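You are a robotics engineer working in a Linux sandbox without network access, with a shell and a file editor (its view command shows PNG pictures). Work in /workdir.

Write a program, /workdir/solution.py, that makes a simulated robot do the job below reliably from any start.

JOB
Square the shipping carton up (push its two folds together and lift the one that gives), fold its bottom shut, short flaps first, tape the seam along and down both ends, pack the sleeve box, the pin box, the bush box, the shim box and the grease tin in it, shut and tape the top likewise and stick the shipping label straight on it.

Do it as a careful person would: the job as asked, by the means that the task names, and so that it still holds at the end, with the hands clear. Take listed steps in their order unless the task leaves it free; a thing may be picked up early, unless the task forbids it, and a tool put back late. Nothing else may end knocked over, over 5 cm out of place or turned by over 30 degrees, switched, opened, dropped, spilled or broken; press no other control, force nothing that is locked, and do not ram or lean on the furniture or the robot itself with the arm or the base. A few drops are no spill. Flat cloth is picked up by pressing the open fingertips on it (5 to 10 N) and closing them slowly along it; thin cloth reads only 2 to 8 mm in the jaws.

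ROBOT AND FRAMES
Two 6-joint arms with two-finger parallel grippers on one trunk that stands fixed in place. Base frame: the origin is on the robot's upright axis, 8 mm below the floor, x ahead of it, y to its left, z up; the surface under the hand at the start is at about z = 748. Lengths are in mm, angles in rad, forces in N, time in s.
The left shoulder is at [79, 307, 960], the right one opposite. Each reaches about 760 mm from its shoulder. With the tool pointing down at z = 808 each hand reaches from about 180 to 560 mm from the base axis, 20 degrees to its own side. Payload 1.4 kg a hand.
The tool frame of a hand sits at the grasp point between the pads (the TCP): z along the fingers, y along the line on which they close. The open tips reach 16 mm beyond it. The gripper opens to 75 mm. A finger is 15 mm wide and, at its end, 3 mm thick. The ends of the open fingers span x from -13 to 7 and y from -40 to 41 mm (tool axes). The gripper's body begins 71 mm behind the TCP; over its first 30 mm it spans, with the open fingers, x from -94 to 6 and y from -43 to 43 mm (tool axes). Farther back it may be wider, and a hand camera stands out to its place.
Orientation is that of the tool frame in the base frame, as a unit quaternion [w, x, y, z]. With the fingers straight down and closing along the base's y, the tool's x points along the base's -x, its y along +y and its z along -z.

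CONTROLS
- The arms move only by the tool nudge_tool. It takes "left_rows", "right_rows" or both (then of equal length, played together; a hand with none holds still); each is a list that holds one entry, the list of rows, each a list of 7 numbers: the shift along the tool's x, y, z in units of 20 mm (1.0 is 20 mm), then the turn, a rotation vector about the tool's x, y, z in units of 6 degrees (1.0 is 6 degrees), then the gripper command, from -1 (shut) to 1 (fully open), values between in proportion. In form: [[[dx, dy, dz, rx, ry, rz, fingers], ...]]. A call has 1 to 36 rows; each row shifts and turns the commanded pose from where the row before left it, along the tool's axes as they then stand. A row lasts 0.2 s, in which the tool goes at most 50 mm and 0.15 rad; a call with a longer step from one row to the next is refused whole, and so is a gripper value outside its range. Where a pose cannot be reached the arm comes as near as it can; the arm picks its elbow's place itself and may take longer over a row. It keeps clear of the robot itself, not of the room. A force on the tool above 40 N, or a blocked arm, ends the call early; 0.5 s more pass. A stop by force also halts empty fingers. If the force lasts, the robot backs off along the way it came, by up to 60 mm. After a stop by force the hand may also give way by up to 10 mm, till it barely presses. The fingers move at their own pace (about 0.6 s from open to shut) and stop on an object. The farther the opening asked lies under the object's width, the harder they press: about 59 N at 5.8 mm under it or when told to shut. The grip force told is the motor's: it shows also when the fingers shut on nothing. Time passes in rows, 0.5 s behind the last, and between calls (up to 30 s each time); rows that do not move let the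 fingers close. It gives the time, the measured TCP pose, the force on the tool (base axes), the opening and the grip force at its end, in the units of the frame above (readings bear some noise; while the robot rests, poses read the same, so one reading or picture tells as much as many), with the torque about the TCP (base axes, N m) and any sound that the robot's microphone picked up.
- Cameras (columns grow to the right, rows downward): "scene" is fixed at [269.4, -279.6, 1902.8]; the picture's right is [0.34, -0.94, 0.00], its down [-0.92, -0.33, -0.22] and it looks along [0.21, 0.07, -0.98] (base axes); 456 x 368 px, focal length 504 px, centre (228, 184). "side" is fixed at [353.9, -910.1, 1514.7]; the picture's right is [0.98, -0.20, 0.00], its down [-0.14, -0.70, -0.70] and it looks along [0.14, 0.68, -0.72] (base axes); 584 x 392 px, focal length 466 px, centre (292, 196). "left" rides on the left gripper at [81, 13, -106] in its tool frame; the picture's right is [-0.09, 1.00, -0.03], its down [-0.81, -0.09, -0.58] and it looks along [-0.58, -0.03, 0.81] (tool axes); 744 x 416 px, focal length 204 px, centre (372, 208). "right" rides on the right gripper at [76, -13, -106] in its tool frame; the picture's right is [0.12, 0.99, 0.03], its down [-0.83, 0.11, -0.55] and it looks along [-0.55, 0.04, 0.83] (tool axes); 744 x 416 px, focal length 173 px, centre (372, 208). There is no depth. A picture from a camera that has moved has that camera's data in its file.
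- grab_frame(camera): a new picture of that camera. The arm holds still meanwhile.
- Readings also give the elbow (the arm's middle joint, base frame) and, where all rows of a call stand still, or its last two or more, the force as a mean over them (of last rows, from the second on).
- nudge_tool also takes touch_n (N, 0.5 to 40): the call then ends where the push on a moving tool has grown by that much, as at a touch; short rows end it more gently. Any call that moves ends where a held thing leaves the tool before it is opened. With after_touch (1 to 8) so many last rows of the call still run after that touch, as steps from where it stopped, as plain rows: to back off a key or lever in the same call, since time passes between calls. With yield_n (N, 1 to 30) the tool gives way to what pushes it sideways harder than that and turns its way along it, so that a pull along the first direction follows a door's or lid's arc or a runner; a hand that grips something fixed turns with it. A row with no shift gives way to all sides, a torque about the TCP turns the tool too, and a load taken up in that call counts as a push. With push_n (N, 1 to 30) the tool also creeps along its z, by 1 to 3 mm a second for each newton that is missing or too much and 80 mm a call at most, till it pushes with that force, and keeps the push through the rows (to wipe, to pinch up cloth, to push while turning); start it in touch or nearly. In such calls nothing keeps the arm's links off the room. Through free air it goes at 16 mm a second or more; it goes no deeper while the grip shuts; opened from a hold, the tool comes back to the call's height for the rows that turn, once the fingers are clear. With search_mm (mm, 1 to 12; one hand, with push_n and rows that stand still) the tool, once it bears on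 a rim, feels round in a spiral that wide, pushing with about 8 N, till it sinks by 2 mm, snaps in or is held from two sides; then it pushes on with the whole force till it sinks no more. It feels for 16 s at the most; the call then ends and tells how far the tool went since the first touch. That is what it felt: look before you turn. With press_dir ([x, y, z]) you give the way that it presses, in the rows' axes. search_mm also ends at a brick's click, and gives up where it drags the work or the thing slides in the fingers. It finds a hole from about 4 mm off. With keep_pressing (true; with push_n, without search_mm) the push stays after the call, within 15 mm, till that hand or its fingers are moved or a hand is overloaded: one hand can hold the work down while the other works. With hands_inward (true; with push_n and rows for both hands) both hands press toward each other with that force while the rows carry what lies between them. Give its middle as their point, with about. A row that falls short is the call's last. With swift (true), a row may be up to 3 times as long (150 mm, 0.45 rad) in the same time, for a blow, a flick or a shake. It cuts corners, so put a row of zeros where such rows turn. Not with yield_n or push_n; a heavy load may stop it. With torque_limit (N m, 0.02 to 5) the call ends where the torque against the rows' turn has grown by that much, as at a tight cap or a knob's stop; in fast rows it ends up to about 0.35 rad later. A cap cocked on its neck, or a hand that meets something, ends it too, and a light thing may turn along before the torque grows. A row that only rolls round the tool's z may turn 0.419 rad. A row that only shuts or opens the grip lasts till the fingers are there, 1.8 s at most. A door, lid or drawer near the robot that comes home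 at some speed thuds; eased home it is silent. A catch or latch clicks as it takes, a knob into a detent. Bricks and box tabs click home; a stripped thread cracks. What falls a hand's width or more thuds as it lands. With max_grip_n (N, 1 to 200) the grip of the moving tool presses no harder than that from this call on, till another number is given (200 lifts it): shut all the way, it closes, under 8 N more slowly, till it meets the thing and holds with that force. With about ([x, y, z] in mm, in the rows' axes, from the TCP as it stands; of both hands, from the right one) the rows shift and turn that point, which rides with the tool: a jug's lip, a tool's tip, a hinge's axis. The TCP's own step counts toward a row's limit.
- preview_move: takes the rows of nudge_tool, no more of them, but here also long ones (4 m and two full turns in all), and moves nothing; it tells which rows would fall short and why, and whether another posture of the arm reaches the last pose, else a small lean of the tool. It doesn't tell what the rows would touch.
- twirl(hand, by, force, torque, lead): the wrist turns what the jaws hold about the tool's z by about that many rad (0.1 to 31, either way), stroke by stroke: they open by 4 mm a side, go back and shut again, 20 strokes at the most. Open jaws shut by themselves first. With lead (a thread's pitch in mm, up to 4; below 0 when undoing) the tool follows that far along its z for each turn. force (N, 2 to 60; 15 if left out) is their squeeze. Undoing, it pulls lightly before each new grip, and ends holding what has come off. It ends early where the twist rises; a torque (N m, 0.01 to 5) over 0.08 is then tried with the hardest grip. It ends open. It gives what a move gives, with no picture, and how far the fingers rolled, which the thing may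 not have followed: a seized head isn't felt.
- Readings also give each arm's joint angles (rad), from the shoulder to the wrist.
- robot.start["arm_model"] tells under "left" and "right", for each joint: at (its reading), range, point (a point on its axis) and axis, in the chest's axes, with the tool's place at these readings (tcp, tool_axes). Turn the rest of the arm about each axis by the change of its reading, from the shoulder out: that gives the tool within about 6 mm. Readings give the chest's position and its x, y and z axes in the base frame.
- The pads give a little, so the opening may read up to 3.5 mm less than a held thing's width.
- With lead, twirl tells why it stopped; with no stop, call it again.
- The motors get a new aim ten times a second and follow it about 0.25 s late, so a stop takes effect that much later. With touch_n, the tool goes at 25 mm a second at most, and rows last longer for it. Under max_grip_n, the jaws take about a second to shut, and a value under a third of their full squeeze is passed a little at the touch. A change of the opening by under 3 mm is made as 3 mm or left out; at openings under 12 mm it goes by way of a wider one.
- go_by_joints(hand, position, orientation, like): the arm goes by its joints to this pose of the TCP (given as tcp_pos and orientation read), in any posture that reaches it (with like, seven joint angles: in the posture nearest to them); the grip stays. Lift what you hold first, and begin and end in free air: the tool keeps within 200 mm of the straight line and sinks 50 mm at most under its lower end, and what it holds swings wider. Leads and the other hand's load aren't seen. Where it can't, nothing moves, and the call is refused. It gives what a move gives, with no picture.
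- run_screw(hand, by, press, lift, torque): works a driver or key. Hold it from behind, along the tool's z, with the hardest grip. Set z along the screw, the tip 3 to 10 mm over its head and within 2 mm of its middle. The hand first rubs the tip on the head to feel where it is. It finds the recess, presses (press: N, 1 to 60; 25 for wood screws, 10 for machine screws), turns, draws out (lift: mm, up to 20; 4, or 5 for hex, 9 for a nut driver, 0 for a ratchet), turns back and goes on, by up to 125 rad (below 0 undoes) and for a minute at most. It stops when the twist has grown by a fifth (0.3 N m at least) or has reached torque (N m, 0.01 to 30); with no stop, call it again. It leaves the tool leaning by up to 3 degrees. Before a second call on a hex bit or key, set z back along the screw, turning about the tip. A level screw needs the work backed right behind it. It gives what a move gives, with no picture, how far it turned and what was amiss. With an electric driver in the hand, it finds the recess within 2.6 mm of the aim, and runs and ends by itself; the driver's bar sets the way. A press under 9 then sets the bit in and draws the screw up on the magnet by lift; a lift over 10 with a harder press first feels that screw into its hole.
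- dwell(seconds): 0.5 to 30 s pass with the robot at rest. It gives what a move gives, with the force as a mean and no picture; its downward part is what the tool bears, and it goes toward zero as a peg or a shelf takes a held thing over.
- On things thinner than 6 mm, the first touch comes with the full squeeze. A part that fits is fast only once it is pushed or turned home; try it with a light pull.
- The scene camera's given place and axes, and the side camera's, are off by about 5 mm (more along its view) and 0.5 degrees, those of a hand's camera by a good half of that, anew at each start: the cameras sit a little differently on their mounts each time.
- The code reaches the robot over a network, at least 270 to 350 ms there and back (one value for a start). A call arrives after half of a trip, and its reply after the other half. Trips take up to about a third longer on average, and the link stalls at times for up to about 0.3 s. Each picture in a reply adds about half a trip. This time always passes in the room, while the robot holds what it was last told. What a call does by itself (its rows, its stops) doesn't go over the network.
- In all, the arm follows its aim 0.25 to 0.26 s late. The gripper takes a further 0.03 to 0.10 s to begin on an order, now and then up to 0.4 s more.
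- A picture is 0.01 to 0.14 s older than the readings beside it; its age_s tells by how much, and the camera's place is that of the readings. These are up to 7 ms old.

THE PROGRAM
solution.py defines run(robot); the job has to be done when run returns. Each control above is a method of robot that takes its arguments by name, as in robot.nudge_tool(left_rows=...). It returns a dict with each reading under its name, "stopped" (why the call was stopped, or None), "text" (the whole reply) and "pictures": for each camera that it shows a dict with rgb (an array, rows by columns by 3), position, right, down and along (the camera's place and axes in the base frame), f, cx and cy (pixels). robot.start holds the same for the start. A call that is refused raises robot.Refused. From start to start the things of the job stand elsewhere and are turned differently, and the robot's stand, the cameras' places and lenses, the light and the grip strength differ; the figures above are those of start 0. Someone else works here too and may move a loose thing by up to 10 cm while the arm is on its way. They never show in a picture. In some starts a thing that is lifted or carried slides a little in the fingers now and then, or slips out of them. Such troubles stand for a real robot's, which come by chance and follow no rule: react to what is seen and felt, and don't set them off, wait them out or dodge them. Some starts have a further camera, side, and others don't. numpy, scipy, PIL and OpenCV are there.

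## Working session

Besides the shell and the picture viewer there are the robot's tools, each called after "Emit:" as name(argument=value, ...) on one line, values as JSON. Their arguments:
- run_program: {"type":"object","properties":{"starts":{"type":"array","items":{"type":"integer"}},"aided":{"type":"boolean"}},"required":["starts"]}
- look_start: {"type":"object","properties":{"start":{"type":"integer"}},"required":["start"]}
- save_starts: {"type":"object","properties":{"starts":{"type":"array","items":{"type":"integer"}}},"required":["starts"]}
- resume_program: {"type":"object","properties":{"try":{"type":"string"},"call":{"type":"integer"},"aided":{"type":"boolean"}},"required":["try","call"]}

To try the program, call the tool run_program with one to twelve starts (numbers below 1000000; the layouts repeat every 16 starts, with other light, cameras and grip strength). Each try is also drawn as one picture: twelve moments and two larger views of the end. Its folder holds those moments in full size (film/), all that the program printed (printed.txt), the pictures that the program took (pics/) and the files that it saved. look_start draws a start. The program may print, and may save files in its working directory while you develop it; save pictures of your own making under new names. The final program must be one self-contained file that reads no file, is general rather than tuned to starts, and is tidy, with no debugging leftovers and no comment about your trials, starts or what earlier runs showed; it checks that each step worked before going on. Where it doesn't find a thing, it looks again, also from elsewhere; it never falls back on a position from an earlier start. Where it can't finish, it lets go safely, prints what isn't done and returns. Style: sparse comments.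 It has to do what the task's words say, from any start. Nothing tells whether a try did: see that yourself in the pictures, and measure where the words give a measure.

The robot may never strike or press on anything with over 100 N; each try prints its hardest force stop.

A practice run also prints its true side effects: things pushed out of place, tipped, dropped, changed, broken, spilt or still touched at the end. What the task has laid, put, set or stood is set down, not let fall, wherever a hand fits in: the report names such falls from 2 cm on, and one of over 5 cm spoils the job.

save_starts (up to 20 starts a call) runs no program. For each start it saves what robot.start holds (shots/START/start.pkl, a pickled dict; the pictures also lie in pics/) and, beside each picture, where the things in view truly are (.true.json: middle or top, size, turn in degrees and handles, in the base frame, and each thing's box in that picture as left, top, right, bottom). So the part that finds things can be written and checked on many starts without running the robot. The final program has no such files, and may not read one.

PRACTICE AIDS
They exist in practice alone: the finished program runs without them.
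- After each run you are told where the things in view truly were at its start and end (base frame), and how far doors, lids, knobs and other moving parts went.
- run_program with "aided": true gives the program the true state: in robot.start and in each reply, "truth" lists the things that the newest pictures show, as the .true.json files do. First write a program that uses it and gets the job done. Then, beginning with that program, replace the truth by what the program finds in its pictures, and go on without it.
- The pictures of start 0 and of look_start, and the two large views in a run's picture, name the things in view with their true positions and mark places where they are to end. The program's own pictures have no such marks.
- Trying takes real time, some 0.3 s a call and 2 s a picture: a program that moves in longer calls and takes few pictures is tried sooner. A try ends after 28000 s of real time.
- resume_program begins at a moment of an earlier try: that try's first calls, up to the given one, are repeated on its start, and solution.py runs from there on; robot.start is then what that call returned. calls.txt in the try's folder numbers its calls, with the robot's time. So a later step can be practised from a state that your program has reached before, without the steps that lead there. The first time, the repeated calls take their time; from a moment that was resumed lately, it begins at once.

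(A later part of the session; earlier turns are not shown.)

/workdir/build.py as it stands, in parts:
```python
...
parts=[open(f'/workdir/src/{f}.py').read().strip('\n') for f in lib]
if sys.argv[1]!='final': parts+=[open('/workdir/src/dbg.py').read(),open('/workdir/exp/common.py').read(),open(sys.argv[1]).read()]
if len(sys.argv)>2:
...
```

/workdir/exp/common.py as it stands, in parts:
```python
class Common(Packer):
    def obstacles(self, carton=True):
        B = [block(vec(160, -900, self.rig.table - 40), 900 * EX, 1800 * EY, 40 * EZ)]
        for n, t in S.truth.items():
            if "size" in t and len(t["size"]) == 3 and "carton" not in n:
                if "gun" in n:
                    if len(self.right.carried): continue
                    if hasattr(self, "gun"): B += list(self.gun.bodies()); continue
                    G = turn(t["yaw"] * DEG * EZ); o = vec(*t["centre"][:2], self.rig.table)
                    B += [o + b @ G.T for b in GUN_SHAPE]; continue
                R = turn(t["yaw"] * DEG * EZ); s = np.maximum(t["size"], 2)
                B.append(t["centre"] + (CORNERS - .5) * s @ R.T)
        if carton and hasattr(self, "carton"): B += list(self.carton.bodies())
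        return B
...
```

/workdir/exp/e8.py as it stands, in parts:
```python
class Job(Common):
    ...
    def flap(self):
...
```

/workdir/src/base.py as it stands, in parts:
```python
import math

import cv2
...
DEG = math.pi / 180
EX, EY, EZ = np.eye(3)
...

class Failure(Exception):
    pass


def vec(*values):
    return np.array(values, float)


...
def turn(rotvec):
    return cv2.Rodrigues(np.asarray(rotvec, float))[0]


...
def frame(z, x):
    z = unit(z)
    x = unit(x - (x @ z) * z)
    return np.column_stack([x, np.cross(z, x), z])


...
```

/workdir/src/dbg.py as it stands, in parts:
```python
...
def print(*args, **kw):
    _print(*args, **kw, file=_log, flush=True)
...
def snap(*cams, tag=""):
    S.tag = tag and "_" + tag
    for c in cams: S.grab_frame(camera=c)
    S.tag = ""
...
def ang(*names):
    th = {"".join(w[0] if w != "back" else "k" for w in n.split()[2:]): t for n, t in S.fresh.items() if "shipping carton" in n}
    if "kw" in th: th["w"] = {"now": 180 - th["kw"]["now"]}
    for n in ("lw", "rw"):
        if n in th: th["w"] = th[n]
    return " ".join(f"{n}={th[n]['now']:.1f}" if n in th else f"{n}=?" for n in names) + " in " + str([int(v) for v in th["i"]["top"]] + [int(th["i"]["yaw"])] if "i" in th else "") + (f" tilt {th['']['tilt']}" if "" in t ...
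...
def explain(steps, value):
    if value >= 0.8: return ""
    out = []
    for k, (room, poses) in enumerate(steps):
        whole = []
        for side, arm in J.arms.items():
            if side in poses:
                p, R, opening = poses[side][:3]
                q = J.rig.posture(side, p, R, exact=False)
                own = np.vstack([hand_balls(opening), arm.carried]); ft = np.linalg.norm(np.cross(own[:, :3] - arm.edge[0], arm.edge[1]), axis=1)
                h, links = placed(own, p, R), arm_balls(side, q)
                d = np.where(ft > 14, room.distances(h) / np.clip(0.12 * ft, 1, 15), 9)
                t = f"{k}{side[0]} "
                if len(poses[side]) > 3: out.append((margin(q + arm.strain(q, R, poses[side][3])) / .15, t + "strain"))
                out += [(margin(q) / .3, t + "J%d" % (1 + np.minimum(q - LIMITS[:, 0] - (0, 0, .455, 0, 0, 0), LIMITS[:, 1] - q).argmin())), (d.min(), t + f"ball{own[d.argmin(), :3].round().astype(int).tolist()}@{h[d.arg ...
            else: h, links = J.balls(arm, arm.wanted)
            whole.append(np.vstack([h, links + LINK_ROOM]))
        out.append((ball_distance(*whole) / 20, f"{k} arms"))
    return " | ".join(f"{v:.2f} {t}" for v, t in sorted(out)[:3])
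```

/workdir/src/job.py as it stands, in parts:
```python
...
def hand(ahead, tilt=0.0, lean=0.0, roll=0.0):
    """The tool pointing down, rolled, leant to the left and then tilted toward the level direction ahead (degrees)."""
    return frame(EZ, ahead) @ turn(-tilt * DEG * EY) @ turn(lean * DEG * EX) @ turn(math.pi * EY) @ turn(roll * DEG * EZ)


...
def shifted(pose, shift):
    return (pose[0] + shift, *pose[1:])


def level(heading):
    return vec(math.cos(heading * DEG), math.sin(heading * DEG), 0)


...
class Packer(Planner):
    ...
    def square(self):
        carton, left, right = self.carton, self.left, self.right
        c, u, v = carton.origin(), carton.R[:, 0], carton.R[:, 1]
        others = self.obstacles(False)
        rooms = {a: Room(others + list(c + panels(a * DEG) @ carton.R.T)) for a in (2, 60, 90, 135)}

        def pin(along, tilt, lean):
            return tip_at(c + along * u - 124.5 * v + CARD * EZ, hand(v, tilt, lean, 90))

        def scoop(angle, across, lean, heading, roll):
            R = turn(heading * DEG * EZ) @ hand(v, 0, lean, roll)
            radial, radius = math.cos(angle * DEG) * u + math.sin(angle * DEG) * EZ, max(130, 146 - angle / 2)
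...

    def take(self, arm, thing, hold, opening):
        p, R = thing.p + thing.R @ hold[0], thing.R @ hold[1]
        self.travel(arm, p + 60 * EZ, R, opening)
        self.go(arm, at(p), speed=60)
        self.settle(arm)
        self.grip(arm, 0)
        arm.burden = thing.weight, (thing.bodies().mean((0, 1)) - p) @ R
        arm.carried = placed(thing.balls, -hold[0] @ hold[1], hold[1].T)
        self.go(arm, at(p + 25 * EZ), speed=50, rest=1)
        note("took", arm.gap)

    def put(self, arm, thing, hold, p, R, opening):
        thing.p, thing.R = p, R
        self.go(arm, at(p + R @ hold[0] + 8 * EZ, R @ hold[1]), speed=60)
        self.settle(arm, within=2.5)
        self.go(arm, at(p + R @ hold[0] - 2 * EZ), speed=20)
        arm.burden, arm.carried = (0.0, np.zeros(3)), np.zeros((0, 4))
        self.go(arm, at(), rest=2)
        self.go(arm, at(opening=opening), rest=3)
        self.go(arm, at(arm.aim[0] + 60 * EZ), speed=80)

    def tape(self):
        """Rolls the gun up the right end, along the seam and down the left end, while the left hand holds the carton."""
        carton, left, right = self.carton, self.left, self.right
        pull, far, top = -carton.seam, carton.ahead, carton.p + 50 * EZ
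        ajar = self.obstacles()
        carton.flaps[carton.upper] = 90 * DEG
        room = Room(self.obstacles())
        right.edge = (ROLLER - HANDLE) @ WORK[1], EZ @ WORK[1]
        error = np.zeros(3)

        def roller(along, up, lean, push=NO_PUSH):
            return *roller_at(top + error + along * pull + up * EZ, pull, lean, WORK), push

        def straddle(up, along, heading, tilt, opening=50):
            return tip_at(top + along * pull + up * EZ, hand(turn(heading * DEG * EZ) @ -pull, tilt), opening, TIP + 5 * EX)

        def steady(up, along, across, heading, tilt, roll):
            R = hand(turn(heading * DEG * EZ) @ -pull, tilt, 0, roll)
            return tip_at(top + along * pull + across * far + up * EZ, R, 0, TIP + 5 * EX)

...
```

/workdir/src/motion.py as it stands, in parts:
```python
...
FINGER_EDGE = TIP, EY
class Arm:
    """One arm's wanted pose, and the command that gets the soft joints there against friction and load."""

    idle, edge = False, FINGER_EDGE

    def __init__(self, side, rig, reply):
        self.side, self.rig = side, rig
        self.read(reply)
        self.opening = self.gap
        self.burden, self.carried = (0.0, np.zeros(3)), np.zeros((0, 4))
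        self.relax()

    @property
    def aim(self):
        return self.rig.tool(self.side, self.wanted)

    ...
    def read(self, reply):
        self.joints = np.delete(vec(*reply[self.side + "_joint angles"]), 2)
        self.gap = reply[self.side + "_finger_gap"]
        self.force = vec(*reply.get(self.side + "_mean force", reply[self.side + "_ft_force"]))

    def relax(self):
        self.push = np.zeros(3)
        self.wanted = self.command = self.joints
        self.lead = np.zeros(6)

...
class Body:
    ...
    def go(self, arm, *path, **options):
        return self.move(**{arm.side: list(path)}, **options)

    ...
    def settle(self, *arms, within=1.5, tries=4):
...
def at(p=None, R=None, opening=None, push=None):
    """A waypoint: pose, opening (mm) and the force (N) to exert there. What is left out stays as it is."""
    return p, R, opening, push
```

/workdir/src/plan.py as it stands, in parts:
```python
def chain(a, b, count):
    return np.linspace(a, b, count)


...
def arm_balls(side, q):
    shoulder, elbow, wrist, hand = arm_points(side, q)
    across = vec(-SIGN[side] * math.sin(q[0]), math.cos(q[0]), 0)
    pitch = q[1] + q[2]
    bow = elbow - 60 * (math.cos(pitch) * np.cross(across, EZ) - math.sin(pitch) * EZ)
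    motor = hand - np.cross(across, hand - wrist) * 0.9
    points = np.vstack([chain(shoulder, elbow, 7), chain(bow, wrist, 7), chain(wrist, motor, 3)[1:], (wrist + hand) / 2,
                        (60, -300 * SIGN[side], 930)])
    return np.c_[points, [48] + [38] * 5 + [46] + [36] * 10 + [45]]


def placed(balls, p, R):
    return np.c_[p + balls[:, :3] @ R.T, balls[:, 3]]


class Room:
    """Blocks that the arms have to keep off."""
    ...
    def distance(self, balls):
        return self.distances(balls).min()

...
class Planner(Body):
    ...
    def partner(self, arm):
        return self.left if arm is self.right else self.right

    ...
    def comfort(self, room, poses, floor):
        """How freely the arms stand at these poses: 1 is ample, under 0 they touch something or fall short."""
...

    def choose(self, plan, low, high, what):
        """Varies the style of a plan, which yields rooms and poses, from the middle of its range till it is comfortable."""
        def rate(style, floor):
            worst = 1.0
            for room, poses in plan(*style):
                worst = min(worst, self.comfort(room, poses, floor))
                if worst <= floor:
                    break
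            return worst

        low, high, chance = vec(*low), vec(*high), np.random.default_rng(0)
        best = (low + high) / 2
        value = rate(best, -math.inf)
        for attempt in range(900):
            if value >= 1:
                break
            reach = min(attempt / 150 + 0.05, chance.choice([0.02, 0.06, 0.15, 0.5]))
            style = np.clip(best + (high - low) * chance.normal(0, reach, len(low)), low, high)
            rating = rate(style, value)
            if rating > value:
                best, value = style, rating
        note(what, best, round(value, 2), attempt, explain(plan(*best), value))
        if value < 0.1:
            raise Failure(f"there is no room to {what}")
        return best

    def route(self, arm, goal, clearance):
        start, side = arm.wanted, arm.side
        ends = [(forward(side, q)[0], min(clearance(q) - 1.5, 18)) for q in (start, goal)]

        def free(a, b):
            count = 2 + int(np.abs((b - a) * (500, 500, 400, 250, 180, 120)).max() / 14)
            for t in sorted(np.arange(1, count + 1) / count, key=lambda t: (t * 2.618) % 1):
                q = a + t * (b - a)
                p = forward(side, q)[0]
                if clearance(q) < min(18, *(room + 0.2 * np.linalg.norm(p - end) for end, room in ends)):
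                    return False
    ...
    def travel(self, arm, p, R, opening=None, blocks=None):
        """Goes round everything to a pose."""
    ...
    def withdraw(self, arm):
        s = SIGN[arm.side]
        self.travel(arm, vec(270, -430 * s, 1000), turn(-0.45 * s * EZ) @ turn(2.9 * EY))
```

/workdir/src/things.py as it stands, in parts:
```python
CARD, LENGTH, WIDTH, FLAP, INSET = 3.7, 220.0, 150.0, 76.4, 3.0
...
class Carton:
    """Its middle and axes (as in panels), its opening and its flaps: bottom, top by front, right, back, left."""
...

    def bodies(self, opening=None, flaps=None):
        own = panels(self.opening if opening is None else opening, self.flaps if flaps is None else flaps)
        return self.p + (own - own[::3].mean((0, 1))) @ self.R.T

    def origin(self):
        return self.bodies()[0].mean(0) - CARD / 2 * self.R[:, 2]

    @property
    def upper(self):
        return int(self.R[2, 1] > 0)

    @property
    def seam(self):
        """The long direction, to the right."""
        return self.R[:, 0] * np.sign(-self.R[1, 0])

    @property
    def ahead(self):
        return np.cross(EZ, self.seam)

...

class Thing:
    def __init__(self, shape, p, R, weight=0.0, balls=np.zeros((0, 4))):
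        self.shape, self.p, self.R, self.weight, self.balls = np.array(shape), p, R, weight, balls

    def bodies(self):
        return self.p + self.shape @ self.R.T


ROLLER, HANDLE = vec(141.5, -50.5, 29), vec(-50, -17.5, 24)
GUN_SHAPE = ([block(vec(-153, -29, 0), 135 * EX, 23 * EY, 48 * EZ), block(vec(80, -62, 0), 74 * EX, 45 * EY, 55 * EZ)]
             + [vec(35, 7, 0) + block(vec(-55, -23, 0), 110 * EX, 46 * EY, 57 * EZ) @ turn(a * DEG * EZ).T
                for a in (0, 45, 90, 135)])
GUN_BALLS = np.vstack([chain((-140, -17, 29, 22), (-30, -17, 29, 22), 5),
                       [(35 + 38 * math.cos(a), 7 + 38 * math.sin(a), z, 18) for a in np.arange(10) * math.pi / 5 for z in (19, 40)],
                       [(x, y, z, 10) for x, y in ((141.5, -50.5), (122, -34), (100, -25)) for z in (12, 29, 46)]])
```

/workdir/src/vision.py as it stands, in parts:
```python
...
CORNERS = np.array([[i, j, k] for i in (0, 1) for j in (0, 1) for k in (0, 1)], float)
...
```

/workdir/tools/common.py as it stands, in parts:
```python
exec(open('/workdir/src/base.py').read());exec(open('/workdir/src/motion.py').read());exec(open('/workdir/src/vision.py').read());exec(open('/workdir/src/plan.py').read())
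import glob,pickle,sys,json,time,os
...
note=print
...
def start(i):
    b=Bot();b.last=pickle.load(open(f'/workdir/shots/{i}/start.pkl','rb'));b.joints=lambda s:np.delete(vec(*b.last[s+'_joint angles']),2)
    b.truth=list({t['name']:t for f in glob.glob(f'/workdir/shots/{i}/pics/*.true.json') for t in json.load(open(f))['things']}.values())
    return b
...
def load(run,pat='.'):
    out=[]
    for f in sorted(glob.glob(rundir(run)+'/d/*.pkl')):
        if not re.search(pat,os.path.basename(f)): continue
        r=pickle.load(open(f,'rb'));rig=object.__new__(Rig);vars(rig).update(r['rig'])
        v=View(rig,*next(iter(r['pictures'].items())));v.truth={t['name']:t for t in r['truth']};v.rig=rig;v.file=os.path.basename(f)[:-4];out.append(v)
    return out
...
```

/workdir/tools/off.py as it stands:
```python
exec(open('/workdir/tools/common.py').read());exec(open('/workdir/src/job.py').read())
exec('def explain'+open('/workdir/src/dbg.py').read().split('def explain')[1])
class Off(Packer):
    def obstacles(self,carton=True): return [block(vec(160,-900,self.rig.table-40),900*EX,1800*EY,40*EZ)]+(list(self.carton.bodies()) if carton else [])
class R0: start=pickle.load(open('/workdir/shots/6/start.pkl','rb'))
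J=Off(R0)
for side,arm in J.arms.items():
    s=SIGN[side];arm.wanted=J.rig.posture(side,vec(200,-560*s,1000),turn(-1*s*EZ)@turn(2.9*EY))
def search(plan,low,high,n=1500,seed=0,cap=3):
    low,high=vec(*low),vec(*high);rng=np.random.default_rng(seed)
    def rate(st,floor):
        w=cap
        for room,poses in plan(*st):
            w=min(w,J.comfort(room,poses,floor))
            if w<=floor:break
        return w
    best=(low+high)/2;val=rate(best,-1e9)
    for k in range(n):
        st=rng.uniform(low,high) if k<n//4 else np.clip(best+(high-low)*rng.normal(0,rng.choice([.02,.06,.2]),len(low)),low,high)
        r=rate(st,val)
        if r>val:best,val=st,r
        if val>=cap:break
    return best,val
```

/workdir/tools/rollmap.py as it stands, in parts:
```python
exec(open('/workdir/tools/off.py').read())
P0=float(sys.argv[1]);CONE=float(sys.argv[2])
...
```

```bash
cd /workdir && python3 - <<'EOF'
exec(open('/workdir/tools/common.py').read())
names=['shipping carton','sleeve box','pin box','bush box','shim box','grease tin','shipping label']
for j in range(16):
  for i in (j,j+16):
    T={t['name']:t for t in start(i).truth}
    print('%2d'%i,*['%4d%5d%5d|'%(*T[n]['centre'][:2],T[n]['yaw']) if n in T else ' '*14+'|' for n in names],[n for n in names[1:6] if n in T and T[n]['size'][2]>36],sep='')
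EOF
```

```text
 0              | 539 -131  173| 407   14   -2| 411  147  132| 615  108  -66| 473  -54  -70| 618  -21  -89|[]
16 536 -312 -112| 539 -131  173| 407   14   -2| 411  147  132| 615  108  -66| 473  -54  -70| 618  -21  -89|[]
 1 389 -196 -102| 451  171 -138| 298   66   98| 386   -1 -170| 313  209  -15| 382   96   -1| 517   45  -87|[]
17 389 -196 -102| 451  171 -138| 298   66   98| 386   -1 -170| 313  209  -15| 382   96   -1| 517   45  -87|[]
 2 452 -118 -111| 364  115 -141| 502   46  117| 391  256   -5| 544  218  162| 460  213 -175| 599   92  -94|[]
18 452 -118 -111| 364  115 -141| 502   46  117| 391  256   -5| 544  218  162| 460  213 -175| 599   92  -94|[]
 3 473 -289  -96| 374 -108   51| 400   45  171| 559  116  -34| 371  155 -122| 493   13  -44| 621  -55  -68|[]
19 474 -289  -96| 374 -108   51| 400   45  171| 559  117  -34| 371  155 -122| 493   14  -44| 621  -55  -68|[]
 4 514 -278 -103| 499  -81  -20| 578  187    3| 423  118 -154| 528   56   34| 566  -31  101| 689   29  -90|[]
20 514 -278 -103| 499  -81  -20| 578  187    3| 423  118 -154| 528   56   34| 566  -31  101| 689   29  -90|[]
 5 347  -76  -85| 289  115   -4| 309  198   24| 371  390   45| 406  299 -170| 262  263 -141| 432  133  -79|[]
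21 347  -76  -85| 289  115   -4| 309  198   24| 371  390   45| 406  299 -170| 262  263 -141| 432  133  -79|[]
 6 510  -92  -80| 406  142  -83| 507  183   64| 390  277  160| 563  117  174| 547  291   33| 667  138  -92|[]
22 510  -92  -80| 406  142  -83| 507  183   64| 390  277  160| 563  117  174| 547  291   33| 667  138  -92|[]
 7 420 -171  -89| 406   61 -161| 397  159  -80| 484  234  162| 304  177  -47| 305   94  114| 575  121  -85|[]
23 420 -171  -89| 406   61 -161| 397  159  -80| 484  234  162| 304  177  -47| 305   94  114| 575  121  -85|[]
 8              | 582   61   64| 452  152   93| 462   59 -179| 529  276   32| 654  263   18| 732  102  -60|[]
24 528 -103 -105| 582   61   64| 452  152   93| 462   59 -179| 529  276   32| 654  263   18| 732  102  -60|[]
 9 510 -198  -76| 391    7  149| 339  101  -10| 364  198   12| 470  105  -93| 489  -14  -78| 579   40  -74|[]
25 510 -198  -76| 391    7  149| 339  101  -10| 364  198   12| 470  105  -93| 489  -14  -78| 579   40  -74|[]
10 459 -211  -78| 384  128 -108| 414  221   -4| 375  -12   80| 562  192 -158| 514  -18  -13| 599   51  -91|[]
26 459 -211  -78| 384  128 -108| 414  221   -4| 375  -12   80| 562  192 -158| 514  -18  -13| 599   51  -91|[]
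11 452 -324  -99| 344 -115  -22| 356   -5  -13| 387   83  176| 513  121   78| 465 -124 -170| 613  -49  -95|[]
27 452 -324  -99| 344 -115  -22| 356   -5  -13| 387   83  176| 513  121   78| 465 -124 -170| 613  -49  -95|[]
12 515 -272 -108| 403  -51  -31| 361   77   43| 452   43  -81| 524   59    9| 633 -161   27| 605  -46  -94|[]
28 515 -272 -108| 403  -51  -31| 361   77   43| 452   43  -81| 524   59    9| 633 -161   27| 605  -46  -94|[]
13 320 -278  -86| 295  148   82| 274   -9 -126| 305  -85 -161| 399   52  124| 394  139  -50| 522   -1  -99|[]
29 320 -278  -86| 295  148   82| 274   -9 -126| 305  -85 -161| 399   52  124| 394  139  -50| 522   -1  -99|[]
14              | 386   37   12| 517  218   42| 377  -60  -61| 374  175  177| 551   60   -4| 691   65  -81|[]
30              | 386   37   12| 517  218   42| 377  -60  -61| 374  175  177| 551   60   -4| 691   65  -81|[]
15              | 316  -39 -126| 378   89    8| 392  238   -2| 538  181  -29| 413   13  114| 561   33  -92|[]
31 508 -172 -105| 316  -39 -126| 378   89    8| 392  238   -2| 538  181  -29| 413   13  114| 561   33  -92|[]
```

```bash
cd /workdir
python3 - <<'EOF'
s=open('/workdir/src/things.py').read()
s=s.replace('''ROLLER, HANDLE =''','''class Item(Thing):
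    """A box or tin; p is the middle of its underside."""

    def __init__(self, name, size, p, yaw):
        self.name, self.size, self.round = name, vec(*size), "tin" in name
        radius = size[2] / 2
        grid = [np.linspace(-1, 1, 2 + int(length / 30)) * (length / 2 - 0.7 * radius) for length in size[:2]]
        super().__init__([(CORNERS - (0.5, 0.5, 0)) * size], p, turn(yaw * EZ), 0.7,
                         np.array([(x, y, radius, radius) for x in grid[0] for y in grid[1]]))

    def hold(self, tilt, heading):
        R = hand(level(heading if self.round else 180 * (heading > 0)), tilt)
        return (self.size[2] - 9) * EZ - R @ vec(-1, 0, 8), R


ROLLER, HANDLE =''')
s=s.replace('''        return self.p + self.shape @ self.R.T
''','''        return self.p + self.shape @ self.R.T

    def moved(self, p, R):
        other = copy.copy(self)
        other.p, other.R = p, R
        return other

    def held(self, hold, opening, up=0):
        return self.p + self.R @ hold[0] + up * EZ, self.R @ hold[1], opening
''')
open('/workdir/src/things.py','w').write(s)
s=open('/workdir/src/base.py').read()
s=s.replace('import math\n','import copy\nimport math\n',1).replace('''class Failure(Exception):
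    pass
''','''class Failure(Exception):
    pass


class NoRoom(Failure):
    pass
''')
open('/workdir/src/base.py','w').write(s)
s=open('/workdir/src/plan.py').read()
s=s.replace('''            for room, poses in plan(*style):
                worst = min(worst, self.comfort(room, poses, floor))''','''            for step in plan(*style):
                worst = min(worst, self.comfort(*step, floor) if isinstance(step, tuple) else step)''').replace('raise Failure(f"there is no room to {what}")','raise NoRoom(f"there is no room to {what}")')
open('/workdir/src/plan.py','w').write(s)
s=open('/workdir/src/dbg.py').read()
s=s.replace('''    for k, (room, poses) in enumerate(steps):
''','''    for k, step in enumerate(steps):
        if not isinstance(step, tuple): out.append((step, f"{k} value")); continue
        room, poses = step
''')
open('/workdir/src/dbg.py','w').write(s)
EOF
cat > tools/packmap.py <<'EOF'
exec(open('/workdir/tools/off.py').read())
S=1.07
items=[Item('sleeve',vec(86,52,28)*S,0,0),Item('pin',vec(86,44,28)*S,0,0),Item('tin',(54,54,30),0,0),Item('bush',vec(66,52,32)*S,0,0),Item('shim',vec(60,44,26)*S,0,0)]
for h in (0,12,24):
    for x,y in ((380,-200),(380,-270),(460,-200),(460,-270),(500,-240)):
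        u=level(h-90);c=J.carton=Carton(vec(x,y,740+50),np.column_stack([u,EZ,np.cross(u,EZ)]));c.opening=90*DEG;c.flaps[0]=90*DEG
        B=J.obstacles();out=[]
        for it,(a,l) in zip(items,((-52,0),(52,0),(3,1),(-68,1),(70,1))):
            g=it.moved(vec(x,y,747.4+l*28*S)+a*u,frame(EZ,u));room=Room(B)
            def plan(t,f):
                hold=it.hold(t,180*(f>0))
                for up in (0,50,100,185-30*l): yield room,{'right':g.held(hold,it.size[1]+8,up)}
            b,val=search(plan,(-40,-1),(10,1),160,cap=1)
            out.append('%5.2f%-19s%4d'%(val,explain(plan(*b),val).split('|')[0][4:].split('@')[0].replace(' ','')[:19],b[0]));B=B+list(g.bodies())
        print(h,x,y,*out,flush=True)
EOF
python3 tools/packmap.py
```

```text
0 380 -200 -0.4110rball[52,0,-127]    6 -0.4110rball[-85,-34,-81   8  0.590rball[88,-14,-120]   0  0.760rJ6                -14  0.780rlink               -4
0 380 -270 -0.4110rball[52,0,-127]    6 -0.4110rball[-85,-34,-81   8  0.590rball[88,-14,-120]   0  1.00                     -8  0.790rball[52,0,-127]    -5
0 460 -200 -0.4110rball[52,0,-127]    6 -0.4110rball[-85,-34,-81   8  0.533rJ4                  0  0.80                    -13  0.523rJ4                  0
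0 460 -270 -0.4110rball[52,0,-127]    6 -0.4110rball[-85,-34,-81   8  0.543rJ4                  0  0.703rJ4                -12  0.630rlink               -7
0 500 -240 -0.4110rball[52,0,-127]    6 -0.4110rball[-85,-34,-81   8  0.193rJ4                 -3  0.463rJ4                -16  0.173rJ4                 -5
12 380 -200 -0.4110rball[52,0,-127]    6 -0.4110rball[-85,-34,-81   8  0.590rball[88,-14,-120]   0  0.98                     -8  0.790rlink               -5
12 380 -270 -0.4110rball[52,0,-127]    6 -0.4110rball[-85,34,-81]   8  0.590rball[88,-14,-120]   0  0.90                     -8  0.83                     -5
12 460 -200 -0.4110rball[52,0,-127]    6 -0.4110rball[-85,11,-81]   8  0.443rJ4                 -1  0.593rJ4                -13  0.573rJ4                 -9
12 460 -270 -0.4110rball[52,0,-127]    6 -0.4110rball[-85,34,-81]   8  0.473rJ4                  0  0.513rJ4                 -7  0.730rlink               -7
12 500 -240 -0.4110rball[52,0,-127]    6 -0.4110rball[-85,34,-81]   8  0.173rJ4                 -8  0.133rJ4                -18  0.393rJ4                -12
24 380 -200 -0.4110rball[52,0,-127]    6 -0.4110rball[-85,-34,-81   8  0.590rball[88,14,-120]    0  0.87                     -8  0.83                     -5
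24 380 -270 -0.4110rball[52,0,-127]    6 -0.4110rball[-85,-34,-81   8  0.590rball[88,14,-120]    0  0.88                      1  0.610rJ6                -12
24 460 -200 -0.4110rball[52,0,-127]    6 -0.4110rball[-85,-34,-81   8  0.553rJ4                 -4  0.413rJ4                  0  0.703rJ4                 -8
24 460 -270 -0.4110rball[52,0,-127]    6 -0.4110rball[-85,-34,-81   8  0.703rJ4                 -2  0.640rball[35,0,-127]     9  0.560rlink              -13
24 500 -240 -0.4110rball[52,0,-127]    6 -0.4110rball[-85,-34,-81   8  0.393rJ4                 -5  0.223rJ4                 10  0.593rJ4                -12
```

```bash
cd /workdir && sed -i 's/c.flaps\[0\]=90\*DEG$/c.flaps[0]=90*DEG;c.flaps[1,1::2]=-float(sys.argv[1])*DEG/; s/for h in (0,12,24)/for h in (12,)/' tools/packmap.py && python3 tools/packmap.py 25; python3 tools/packmap.py 40
```

```text
12 380 -200 -0.5110rball[70,0,-127]   10 -0.5110rball[70,0,-127]   10  0.90                     -4  0.98                     -8  0.670rball[88,-14,-120]  -7
12 380 -270 -0.5110rball[70,0,-127]   10 -0.5110rball[70,0,-127]   10  0.95                     10  0.90                     -8  0.730rlink               -7
12 460 -200 -0.5110rball[70,0,-127]   10 -0.5110rball[70,0,-127]   10  0.443rJ4                 -6  0.593rJ4                -13  0.573rJ4                 -9
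12 460 -270 -0.5110rball[70,0,-127]   10 -0.5110rball[70,0,-127]   10  0.663rJ4                 -9  0.513rJ4                 -7  0.730rlink               -7
12 500 -240 -0.5110rball[70,0,-127]   10 -0.5110rball[70,0,-127]   10  0.193rJ4                -15  0.133rJ4                -18  0.393rJ4                -12
12 380 -200 -0.3220rlink               0 -0.3220rlink               0  0.90                     -4  0.98                     -8  0.93                     -2
12 380 -270 -0.3220rlink               0 -0.3220rlink               0  0.95                     10  0.90                     -8  0.97                     -2
12 460 -200 -0.3220rlink               0 -0.3220rlink               0  0.443rJ4                 -6  0.593rJ4                -13  0.573rJ4                 -9
12 460 -270 -0.3220rlink               0 -0.3110rlink               0  0.663rJ4                 -9  0.513rJ4                 -7  0.730rlink               -7
12 500 -240 -0.3220rlink               0 -0.3220rlink               0  0.193rJ4                -15  0.133rJ4                -18  0.393rJ4                -12
```

```bash
cd /workdir && sed -i 's/\[46\] + \[36\] \* 10 + \[45\]/[46] + [36] * 7 + [30, 36, 45]/' src/plan.py && python3 - <<'EOF'
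exec(open('/workdir/tools/common.py').read())
print(len(np.vstack([chain(0*EX,EX,7)]*2)), 14+2+1+1, len([48] + [38] * 5 + [46] + [36] * 7 + [30, 36, 45]))
EOF
sed -i 's/\[36\] \* 7 + \[30, 36, 45\]/[36] * 8 + [30, 36, 45]/' src/plan.py; sed -i 's/(self.size\[2\] - 9) \* EZ/(self.size[2] - 6) * EZ/' src/things.py; sed -i 's/(-40,-1),(10,1)/(-20,-1),(35,1)/; s/(-52,0),(52,0)/(-50,0),(50,0)/' tools/packmap.py; python3 tools/packmap.py 0; ./mont.py 70 '029[789]_(left|right)' 2 0.9
```

```text
14 18 17
12 380 -200  0.390rball[88,-14,-120]  24  0.210rlink               23  0.780rball[88,-14,-120]  -2  1.00                    -14  0.93                     -9
12 380 -270  0.190rlink               22  0.390rball[88,-14,-120]  24  0.780rball[88,14,-120]   -2  0.87                    -13  1.00                     -7
12 460 -200  0.340rball[-82,42,-62]   24  0.260rlink               23  0.393rJ4                 -1  0.613rJ4                -18  0.573rJ4                -15
12 460 -270  0.160rlink               22  0.390rball[88,-14,-120]  24  0.573rJ4                 -4  0.473rJ4                 -7  0.82                    -13
12 500 -240 -0.0330rball[-82,42,-62]  21  0.233rJ4                 26  0.133rJ4                 -9  0.093rJ4                -19  0.443rJ4                -17
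/workdir/runs/070_start6 1
```

```bash
cd /workdir && python3 - <<'EOF'
s=open('src/plan.py').read()
a=s.index('        low, high, chance = vec(*low)');b=s.index('    def route(')
s=s[:a]+'''        low, high, chance = vec(*low), vec(*high), np.random.default_rng(0)
        results, seeds = [], [(low + high) / 2]
        for enough in (0.7, 0.5, 0.35, 0.25, 0.15, 0.1):
            value = -math.inf
            for attempt in range(len(seeds) + 55 * len(low)):
                if attempt < len(seeds):
                    style = seeds[attempt]
                else:
                    reach = min(attempt / 150 + 0.05, chance.choice([0.02, 0.06, 0.15, 0.5]))
                    style = np.clip(best + (high - low) * chance.normal(0, reach, len(low)), low, high)
                rating = rate(style, value)
                if rating > value:
                    best, value = style, rating
                if value >= 1:
                    break
            results.append((value, *best))
            if max(results)[0] >= max(enough, least):
                break
            seeds = chance.uniform(low, high, (30 * len(low), len(low)))
        value, *best = max(results)
        note(what, vec(*best), round(value, 2), len(results), explain(plan(*best), value))
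        if value < least:
            raise NoRoom(f"there is no room to {what}")
        return best

'''+s[b:]
s=s.replace('def choose(self, plan, low, high, what):','def choose(self, plan, low, high, what, least=0.1):')
open('src/plan.py','w').write(s)
s=open('src/job.py').read()
a=s.index('    def take(');b=s.index('    def tape(')
s=s[:a]+'''    def take(self, arm, thing, hold, opening):
        self.travel(arm, *thing.held(hold, opening, 50))
        self.go(arm, thing.held(hold, opening), speed=60)
        self.settle(arm)
        self.grip(arm, 0, max_grip_n=thing.grip)
        p, R = arm.aim
        arm.load, arm.burden = thing, (thing.weight, (thing.bodies().mean((0, 1)) - p) @ R)
        arm.carried = placed(thing.balls, -hold[0] @ hold[1], hold[1].T)
        self.go(arm, at(p + 25 * EZ), speed=50, rest=1)
        note("took", arm.gap, arm.p - arm.aim[0])

    def put(self, arm, goal, hold, opening):
        self.go(arm, goal.held(hold, 0, 8), speed=60)
        self.settle(arm, within=2)
        self.go(arm, goal.held(hold, 0, -2), speed=20)
        arm.load.p, arm.load.R = goal.p, goal.R
        arm.unload()
        self.go(arm, at(), rest=1)
        note("put", arm.p - arm.aim[0], arm.force)
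        self.grip(arm, opening, max_grip_n=200)
        self.go(arm, goal.held(hold, opening, 40), speed=60)

    def carry(self, item, wish):
        """Moves the item to a free spot on the table for which the wish, a plan with one heading, is comfortable."""
        room = Room(self.obstacles(without=item))
        others = Room(self.obstacles(without=item)[1:])

        def spot(x, y, yaw):
            return item.moved(vec(x, y, item.p[2]), turn(yaw * DEG * EZ))

        def plan(tilt, heading, x, y, yaw, then):
            hold, goal = item.hold(tilt, heading), spot(x, y, yaw)
            yield (self.inland(goal.bodies()[0]) - 5) / 20
            yield (others.distance(placed(item.balls, goal.p, goal.R)) - 5) / 15
            for place in (item, goal):
                for up in (0, 50):
                    yield room, {arm.side: place.held(hold, item.wide, up)}
            yield from wish(goal, then)

        for arm in (self.left, self.right):
            self.withdraw(self.partner(arm))
            try:
                style = self.choose(plan, (-20, -180, 220, -150, -180, -180), (48, 180, 560, 520, 180, 180),
                                    f"move the {item.name}", 0.2)
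                break
            except NoRoom:
                if arm is self.right:
                    raise
        hold, goal = item.hold(*style[:2]), spot(*style[2:5])
        self.take(arm, item, hold, item.wide)
        self.travel(arm, *goal.held(hold, 0, 45))
        self.put(arm, goal, hold, item.wide)

    def stow(self, item, along, height):
        """Sets the item on the carton's middle line."""
        carton, right = self.carton, self.right
        room = Room(self.obstacles(without=item))
        goal = item.moved(vec(*carton.p[:2], self.rig.table + height) + along * carton.seam, frame(EZ, carton.seam))

        def way_in(tilt, flip, sway, opening):
            hold = item.hold(tilt, 180 * (flip > 0))
            return [shifted(goal.held(hold, opening, up), sway * min(1, up / 50) * carton.seam)
                    for up in (190 - height, 100, 70, 40, 0)]

        def entry(*style):
            yield (LENGTH / 2 - abs(along + style[2]) - item.size[0] / 2 - 3) / 8
            for pose in way_in(*style, item.size[1] + 8):
                yield room, {"right": pose}

        def pick(place, heading):
            for up in (0, 50):
                yield room, {"right": place.held(item.hold(tilt, heading), item.wide, up)}

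        self.withdraw(self.left)
        tilt, flip, sway = self.choose(entry, (-20, -1, -12), (35, 1, 12), f"pack the {item.name}", -0.2)
        for attempt in range(3):
            self.locate(item)
            try:
                heading, = self.choose(lambda heading: pick(item, heading), [-180], [180], f"take the {item.name}", 0.2)
                break
            except NoRoom:
                self.carry(item, pick)
                self.withdraw(self.left)
        self.take(right, item, item.hold(tilt, heading), item.wide)
        path = way_in(tilt, flip, sway, 0)
        self.travel(right, *path[0])
        self.settle(right, within=2.5)
        self.go(right, *path[1:4], speed=70)
        note(right.p - right.aim[0])
        self.put(right, goal, item.hold(tilt, 180 * (flip > 0)), item.size[1] + 8)
        self.go(right, *way_in(tilt, flip, sway, item.size[1] + 8)[2::-1], speed=100)
        right.idle = True

'''+s[b:]
s=s.replace('self.obstacles(False)','self.obstacles(without=carton)')
open('src/job.py','w').write(s)
s=open('src/motion.py').read()
s=s.replace('''        self.burden, self.carried = (0.0, np.zeros(3)), np.zeros((0, 4))
        self.relax()
''','''        self.unload()
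        self.relax()
''').replace('''    def relax(self):''','''    def unload(self):
        self.load, self.burden, self.carried = None, (0.0, np.zeros(3)), np.zeros((0, 4))

    def relax(self):''').replace("idle, edge = False, FINGER_EDGE","idle, edge, load = False, FINGER_EDGE, None")
open('src/motion.py','w').write(s)
s=open('src/things.py').read()
s=s.replace('''class Thing:
''','''class Thing:
    grip = 200

''').replace('''middle of its underside."""
''','''middle of its underside."""

    grip = 15
''').replace('''    def hold(self, tilt, heading):''','''    @property
    def wide(self):
        return min(75, self.size[1] + 15)

    def hold(self, tilt, heading):''')
open('src/things.py','w').write(s)
s=open('src/plan.py').read()
s=s.replace('''        self.travel(arm, vec(270, -430 * s, 1000), turn(-0.45 * s * EZ) @ turn(2.9 * EY))''','''        home = vec(270, -430 * s, 1000)
        if np.linalg.norm(arm.aim[0] - home) > 20:
            self.travel(arm, home, turn(-0.45 * s * EZ) @ turn(2.9 * EY))''')
open('src/plan.py','w').write(s)
s=open('exp/common.py').read()
s=s.replace('def obstacles(self, carton=True):','''def inland(self, points): return points[:, 0].min() - 360
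    def locate(self, item):
        snap("scene"); t = S.truth[item.name]
        item.p, item.R = vec(*t["centre"][:2], self.rig.table), turn(t["yaw"] * DEG * EZ)
    def obstacles(self, without=None):
        carton = without is None or not isinstance(without, Carton)''')
s=s.replace('''                R = turn(t["yaw"] * DEG * EZ); s =''','''                if n in getattr(self, "items", {}):
                    if self.items[n] not in (without, self.left.load, self.right.load): B += list(self.items[n].bodies())
                    continue
                R = turn(t["yaw"] * DEG * EZ); s =''')
open('exp/common.py','w').write(s)
EOF
cat > exp/p1.py <<'EOF'
class Job(Common):
    def one(self, n, side, layer):
        it = self.items[n]
        along = side * (it.size[0] / 2 + (self.items["grease tin"].size[0] / 2 + 6 if layer else 4))
        self.stow(it, along, 7.4 + layer * self.items["pin box"].size[2])
        snap("right"); t = S.truth[n]; note(n, vec(*t["centre"]) - it.p - it.size[2] / 2 * EZ, t["yaw"], t.get("tilt"), ang("ltf", "rtf"))
    def first(self):
        self.items = {n: Item(n, S.truth[n]["size"], vec(*S.truth[n]["centre"][:2], self.rig.table), S.truth[n]["yaw"] * DEG) for n in ("sleeve box", "pin box", "bush box", "shim box", "grease tin")}
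        self.one("sleeve box", -1, 0)
    def second(self): self.one("pin box", 1, 0)
    def third(self): self.one("grease tin", 0, 1)
    def rest(self): self.one("bush box", -1, 1); self.one("shim box", 1, 1)
STEPS = ["stand", "first", "second", "third", "rest"]
EOF
./build.py exp/p1.py 70 stand; ./dry.py 6 v | head -20; python3 -c "
import pickle;n,t,_=pickle.load(open('/workdir/runs/070_start6/mark_stand.pkl','rb'));print([k for k in t if 'carton' not in k])"
```

```text
resume try 070_start6 call 299
dry 47 calls 110 s
pack the sleeve box [22.   0.2 -3.6] 0.33 4 0.33 4r ball[-82, 40, -62]@[397, -77, 914] | 0.34 5r ball[88, -14, -120]@[480, -249, 864] | 0.52 5r link
take the sleeve box [98.2] 0.45 3 0.45 1r J3 | 0.99 0r J3 | 3.01 1r ball[88, -14, -120]@[436, 14, 907]
took 0 [0. 0. 0.]
[0. 0. 0.]
put [0. 0. 0.] [-0.4 -0.4  0.4]
sleeve box [-39.3 264.   -8.8] -83.0 0 ltf=? rtf=? in 
== first call 314 t 34
pack the pin box [22.8 -0.5 -4. ] 0.08 6 0.08 5r link | 0.08 5r ball[-85, 34, -81]@[501, -253, 893] | 0.16 4r ball[-82, 36, -62]@[503, -254, 915]
take the pin box [0.] -6.47 6 -6.47 1r J3 | -5.79 0r J3 | -0.38 1r stand
move the pin box [   3.1  -51.6  466.5   70.4    4.5 -180. ] 1.0 1 
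took 0 [0. 0. 0.]
put [0. 0. 0.] [ 0.4  0.3 -0.2]
take the pin box [0.] -6.47 6 -6.47 1r J3 | -5.79 0r J3 | -0.38 1r stand
move the pin box [   3.1  -51.6  466.5   70.4    4.5 -180. ] 1.0 1 
took 0 [0. 0. 0.]
put [0. 0. 0.] [ 0.4  0.3 -0.2]
take the pin box [0.] -6.47 6 -6.47 1r J3 | -5.79 0r J3 | -0.38 1r stand
move the pin box [   3.1  -51.6  466.5   70.4    4.5 -180. ] 1.0 1 
took 0 [0. 0. 0.]
['sleeve box', 'pin box', 'bush box', 'shim box', 'grease tin', 'shipping label', 'red tape gun', 'label feeder', 'leaflet']
```

Emit:
resume_program(try="070_start6", call=299, aided=true)

```text
start 6: the program ran to its end; ended at 1109 s after 198 calls; force stops 0; side effects: none; picture: runs/073_start6/film.png
truly, at the start (base frame, mm): shipping carton middle [510.0, -92.0, 750.0], turned -80.0 degrees; sleeve box middle [406.0, 142.0, 762.0], turned -83.0 degrees; shipping carton inside top [469.0, -99.0, 826.0], turned -80.0 degrees; pin box middle [507.0, 183.0, 762.0], turned 64.0 degrees; bush box middle [390.0, 277.0, 764.0], turned 160.0 degrees; shim box middle [563.0, 117.0, 761.0], turned 174.0 degrees; grease tin middle [547.0, 291.0, 763.0], turned 33.0 degrees; shipping label middle [667.0, 138.0, 823.0], turned -92.0 degrees; shipping carton left bottom flap middle [423.0, -72.0, 756.0], turned to 0.0 degrees (shut 90.0, open 0.0); shipping carton front bottom flap middle [426.0, -107.0, 750.0], turned to 0.0 degrees (shut 90.0, open 0.0); shipping carton left wall middle [504.0, -57.0, 756.0], turned to 2.0 degrees (shut 90.0, open 0.0); shipping carton back bottom flap middle [453.0, -255.0, 759.0], turned to 0.0 degrees (shut 90.0, open 0.0); shipping carton right bottom flap middle [463.0, -289.0, 752.0], turned to -0.0 degrees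 (shut 90.0, open 0.0); shipping carton back wall middle [538.0, -239.0, 759.0], turned to 178.0 degrees (shut 90.0, open 0.0); shipping carton left top flap middle [585.0, -42.0, 756.0], turned to 0.0 degrees (shut 90.0, open 0.0); shipping carton front top flap middle [595.0, -76.0, 750.0], turned to 0.0 degrees (shut 90.0, open 0.0)
truly, at the end (base frame, mm): shipping carton middle [529.0, -150.0, 798.0], turned -81.0 degrees; sleeve box middle [439.0, -107.0, 781.0], turned -80.0 degrees; pin box middle [459.0, -212.0, 769.0], turned -79.0 degrees; bush box middle [440.0, -102.0, 824.0], turned 100.0 degrees; shim box middle [460.0, -230.0, 797.0], turned -81.0 degrees; grease tin middle [460.0, -164.0, 809.0], turned -132.0 degrees; shipping label middle [667.0, 138.0, 823.0], turned -92.0 degrees; shipping carton right top flap middle [471.0, -274.0, 880.0], turned to -1.5 degrees (shut 90.0, open 0.0); shipping carton back top flap middle [378.0, -176.0, 884.0], turned to 1.0 degrees (shut 90.0, open 0.0); shipping carton front top flap middle [530.0, -150.0, 884.0], turned to -1.2 degrees (shut 90.0, open 0.0); shipping carton right wall middle [471.0, -273.0, 798.0], turned to 89.4 degrees (shut 90.0, open 0.0); shipping carton back wall middle [377.0, -176.0, 798.0], turned to 90.6 degrees (shut 90.0, open 0.0); shipping carton left top flap middle [435.0, -53.0, 880.0], turned to 0.8 degrees (shut 90.0, open 0.0); shipping carton right bottom flap middle [465.0, -236.0, 753.0], turned to 89.7 degrees (shut 90.0, open 0.0); shipping carton back bottom flap middle [415.0, -170.0, 750.0], turned to 90.0 degrees (shut 90.0, open 0.0); shipping carton front bottom flap middle [491.0, -156.0, 750.0], turned to 90.0 degrees (shut 90.0, open 0.0)
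truly, parts that move: shipping carton left bottom flap turns from 90 (shut) to 0 (open) degrees: 0 at the start, 0 to 91 on the way, 89.7 at the end; shipping carton front bottom flap turns from 90 (shut) to 0 (open) degrees: 0 at the start, 0 to 90.2 on the way, 90 at the end; shipping carton left wall turns from 90 (shut) to 0 (open) degrees: 2 at the start, 2 to 89.6 on the way, 89.4 at the end; shipping carton back bottom flap turns from 90 (shut) to 0 (open) degrees: 0 at the start, 0 to 90.3 on the way, 90 at the end; shipping carton right bottom flap turns from 90 (shut) to 0 (open) degrees: -0 at the start, -0 to 90.2 on the way, 89.7 at the end; shipping carton back wall turns from 90 (shut) to 0 (open) degrees: 178 at the start, 90.5 to 178 on the way, 90.6 at the end; shipping carton left top flap turns from 90 (shut) to 0 (open) degrees: 0 at the start, -1.4 to 1.4 on the way, 0.8 at the end; shipping carton front top flap turns from 90 (shut) to 0 (open) degrees: 0 at the start, -1.5 to 0.9 on the way, -1.2 at the end
```

```bash
cd /workdir && ./lg | cut -c1-150; ./tx
```

```text
pack the sleeve box [22.   0.2 -3.6] 0.33 4 0.33 4r ball[-82, 40, -62]@[397, -77, 914] | 0.34 5r ball[88, -14, -120]@[480, -249, 864] | 0.52 5r link
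take the sleeve box [98.2] 0.45 3 0.45 1r J3 | 0.99 0r J3 | 3.01 1r ball[88, -14, -120]@[436, 14, 907]
took 27.9 [-1.6  2.3  2.4]
[-0.3  6.3  3.3]
put [-1.2  5.3 18.2] [-5.4 -1.  19.7]
STOP 322 stopped in row 1 (right hand): the arm was blocked (forearm on something outside); the commanded pose is now t
sleeve box [-2.3  6.  10.2] -81.0 90 ltf=-1.4 rtf=-0.0 in [454, -162, 756, -81] tilt 90
== first call 325 t 782
pack the pin box [22.8 -0.5 -4. ] 0.08 6 0.08 5r link | 0.08 5r ball[-85, 34, -81]@[501, -253, 893] | 0.16 4r ball[-82, 36, -62]@[503, -254, 915]
take the pin box [0.] -6.47 6 -6.47 1r J3 | -5.79 0r J3 | -0.38 1r stand
move the pin box [   3.1  -51.6  466.5   70.4    4.5 -180. ] 1.0 1 
took 44.0 [ 2.2  2.2 -6.3]
put [ 4.9 -3.4  5.2] [ 1.8 -0.4  5.4]
take the pin box [0.] 1.0 1 
took 44.0 [-6.  -5.1 -8.3]
[ 2.1 -8.9  7.8]
put [ 0.5  1.1 -0.2] [-1.5 -0.1  1.7]
pin box [-0.4  1.8 -1.8] -79.0 0 ltf=-1.4 rtf=-1.5 in [454, -164, 756, -81] tilt 90
== second call 370 t 870
pack the grease tin [ 0.5 -0.4  3.2] 0.53 2 0.53 1r J4 | 0.53 5r ball[-85, 34, -81]@[500, -246, 900] | 0.78 4r ball[-82, 40, -62]@[506, -244, 921]
take the grease tin [-162.2] -18.76 6 -18.76 1r J4 | -18.15 0r J4 | 3.50 0r link
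move the grease tin [ 18.8 -30.  411.5  48.3  -1.5 -17.5] 0.99 1 
took 50.6 [ 3.4  0.7 -1.1]
put [ 2.  -0.8  1.9] [-1.1  1.7  6.5]
take the grease tin [-18.7] 0.95 1 
took 50.8 [-0.6 -2.1  1.1]
[ 1.   1.1 -1.9]
put [-7.1  0.  -7.2] [ 2.8 -2.   9.3]
grease tin [10.2  4.9  8.7] -140.0 73 ltf=0.8 rtf=-1.5 in  tilt 90
== third call 414 t 951
pack the bush box [-14.6  -0.9  -0.2] 0.85 1 
take the bush box [0.] -11.06 6 -11.06 1r J3 | -10.46 0r J3 | -5.73 0r stand
move the bush box [ 15.6  48.7 425.5  92.6 120.   15.7] 1.0 1 
took 51.9 [-1.6  1.3 -6.8]
put [-0.9  0.1 -1.7] [-2.2  1.4  5.2]
take the bush box [14.6] 1.0 1 
took 52.1 [-3.4 -4.2 -8.6]
[-2.3  0.3 -5.9]
put [-0.8  5.1  8.1] [-1.3 -4.  13.6]
bush box [-2.4  2.2 23.2] 100.0 0 ltf=0.8 rtf=-1.5 in  tilt 90
pack the shim box [-5.9  0.2  9.1] 0.61 2 0.61 1r J4 | 0.61 0 value | 0.79 5r ball[52, 0, -127]@[469, -269, 945]
take the shim box [0.] -6.56 6 -6.56 1r J3 | -5.92 0r J3 | -0.21 1r stand
move the shim box [ 15.7  54.7 424.   80.4 120.7  29.5] 1.0 1 
took 43.6 [4.8 0.  1.2]
put [ 3.5 -1.9  1. ] [0.6 0.  4.2]
take the shim box [14.6] 1.0 1 
took 43.6 [-0.1 -1.6 -0.4]
[ 1.3 -1.9 -0.9]
put [-0.5 -0.3  0.9] [0.1 0.3 3.8]
shim box [-2.8  0.6 -0.8] -81.0 0 ltf=0.8 rtf=-1.5 in  tilt 90
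== rest call 497 t 1109
322     the right forearm leant on something, up to 11 N  stops so far: 1  stopped in row 1 (right hand): the arm was blocked (forearm on something outside); the commanded pose is now the measured one
323     stops so far: 1 
324     stops so far: 1 
327     stops so far: 1 
328     stops so far: 1 
329     stops so far: 1 
330     stops so far: 1 
331     stops so far: 1 
332     stops so far: 1 
333     stops so far: 1 
334     stops so far: 1 
335     stops so far: 1 
336     stops so far: 1 
337     stops so far: 1 
338     stops so far: 1 
339     stops so far: 1 
340     stops so far: 1 
341     stops so far: 1 
342     stops so far: 1 
343     stops so far: 1 
344     stops so far: 1 
345     stops so far: 1 
346     stops so far: 1 
348     stops so far: 1 
349     stops so far: 1 
350     stops so far: 1 
351     stops so far: 1 
352     stops so far: 1 
353     stops so far: 1 
354     stops so far: 1 
355     stops so far: 1 
356     stops so far: 1 
357     stops so far: 1 
358     stops so far: 1 
359     stops so far: 1 
360     stops so far: 1 
361     stops so far: 1 
362     stops so far: 1 
363     stops so far: 1 
364     stops so far: 1 
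365     stops so far: 1 
366     stops so far: 1 
367     stops so far: 1 
368     stops so far: 1 
369     stops so far: 1 
372     stops so far: 1 
373     stops so far: 1 
374     stops so far: 1 
375     stops so far: 1 
376     stops so far: 1 
377     stops so far: 1 
378     stops so far: 1 
379     stops so far: 1 
380     stops so far: 1 
381     stops so far: 1 
382     stops so far: 1 
383     stops so far: 1 
384     stops so far: 1 
385     stops so far: 1 
386     stops so far: 1 
387     stops so far: 1 
388     stops so far: 1 
389     stops so far: 1 
390     stops so far: 1 
391     stops so far: 1 
393     stops so far: 1 
394     stops so far: 1 
395     stops so far: 1 
396     stops so far: 1 
397     stops so far: 1 
398     stops so far: 1 
399     stops so far: 1 
400     stops so far: 1 
401     stops so far: 1 
402     stops so far: 1 
403     stops so far: 1 
404     stops so far: 1 
405     stops so far: 1 
406     stops so far: 1 
407     stops so far: 1 
408     stops so far: 1 
409     stops so far: 1 
410     stops so far: 1 
411     stops so far: 1 
412     stops so far: 1 
413     stops so far: 1 
416     stops so far: 1 
417     stops so far: 1 
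418     stops so far: 1 
419     stops so far: 1 
420     stops so far: 1 
421     stops so far: 1 
422     stops so far: 1 
423     stops so far: 1 
424     stops so far: 1 
425     stops so far: 1 
426     stops so far: 1 
427     stops so far: 1 
428     stops so far: 1 
429     stops so far: 1 
430     stops so far: 1 
431     stops so far: 1 
432     stops so far: 1 
433     stops so far: 1 
434     stops so far: 1 
436     stops so far: 1 
437     stops so far: 1 
438     stops so far: 1 
439     stops so far: 1 
440     stops so far: 1 
441     stops so far: 1 
442     stops so far: 1 
443     stops so far: 1 
444     stops so far: 1 
445     stops so far: 1 
446     stops so far: 1 
447     stops so far: 1 
448     stops so far: 1 
449     stops so far: 1 
450     stops so far: 1 
451     stops so far: 1 
452     stops so far: 1 
453     the right forearm leant on something, up to 5 N  stops so far: 1 
454     stops so far: 1 
455     stops so far: 1 
458     stops so far: 1 
459     stops so far: 1 
460     stops so far: 1 
461     stops so far: 1 
462     stops so far: 1 
463     stops so far: 1 
464     stops so far: 1 
465     stops so far: 1 
466     stops so far: 1 
467     stops so far: 1 
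468     stops so far: 1 
469     stops so far: 1 
470     stops so far: 1 
471     stops so far: 1 
472     stops so far: 1 
473     stops so far: 1 
474     stops so far: 1 
475     stops so far: 1 
476     stops so far: 1 
477     stops so far: 1 
479     stops so far: 1 
480     stops so far: 1 
481     stops so far: 1 
482     stops so far: 1 
483     stops so far: 1 
484     stops so far: 1 
485     stops so far: 1 
486     stops so far: 1 
487     stops so far: 1 
488     stops so far: 1 
489     stops so far: 1 
490     stops so far: 1 
491     stops so far: 1 
492     stops so far: 1 
493     stops so far: 1 
494     stops so far: 1 
495     stops so far: 1 
496     stops so far: 1 
```

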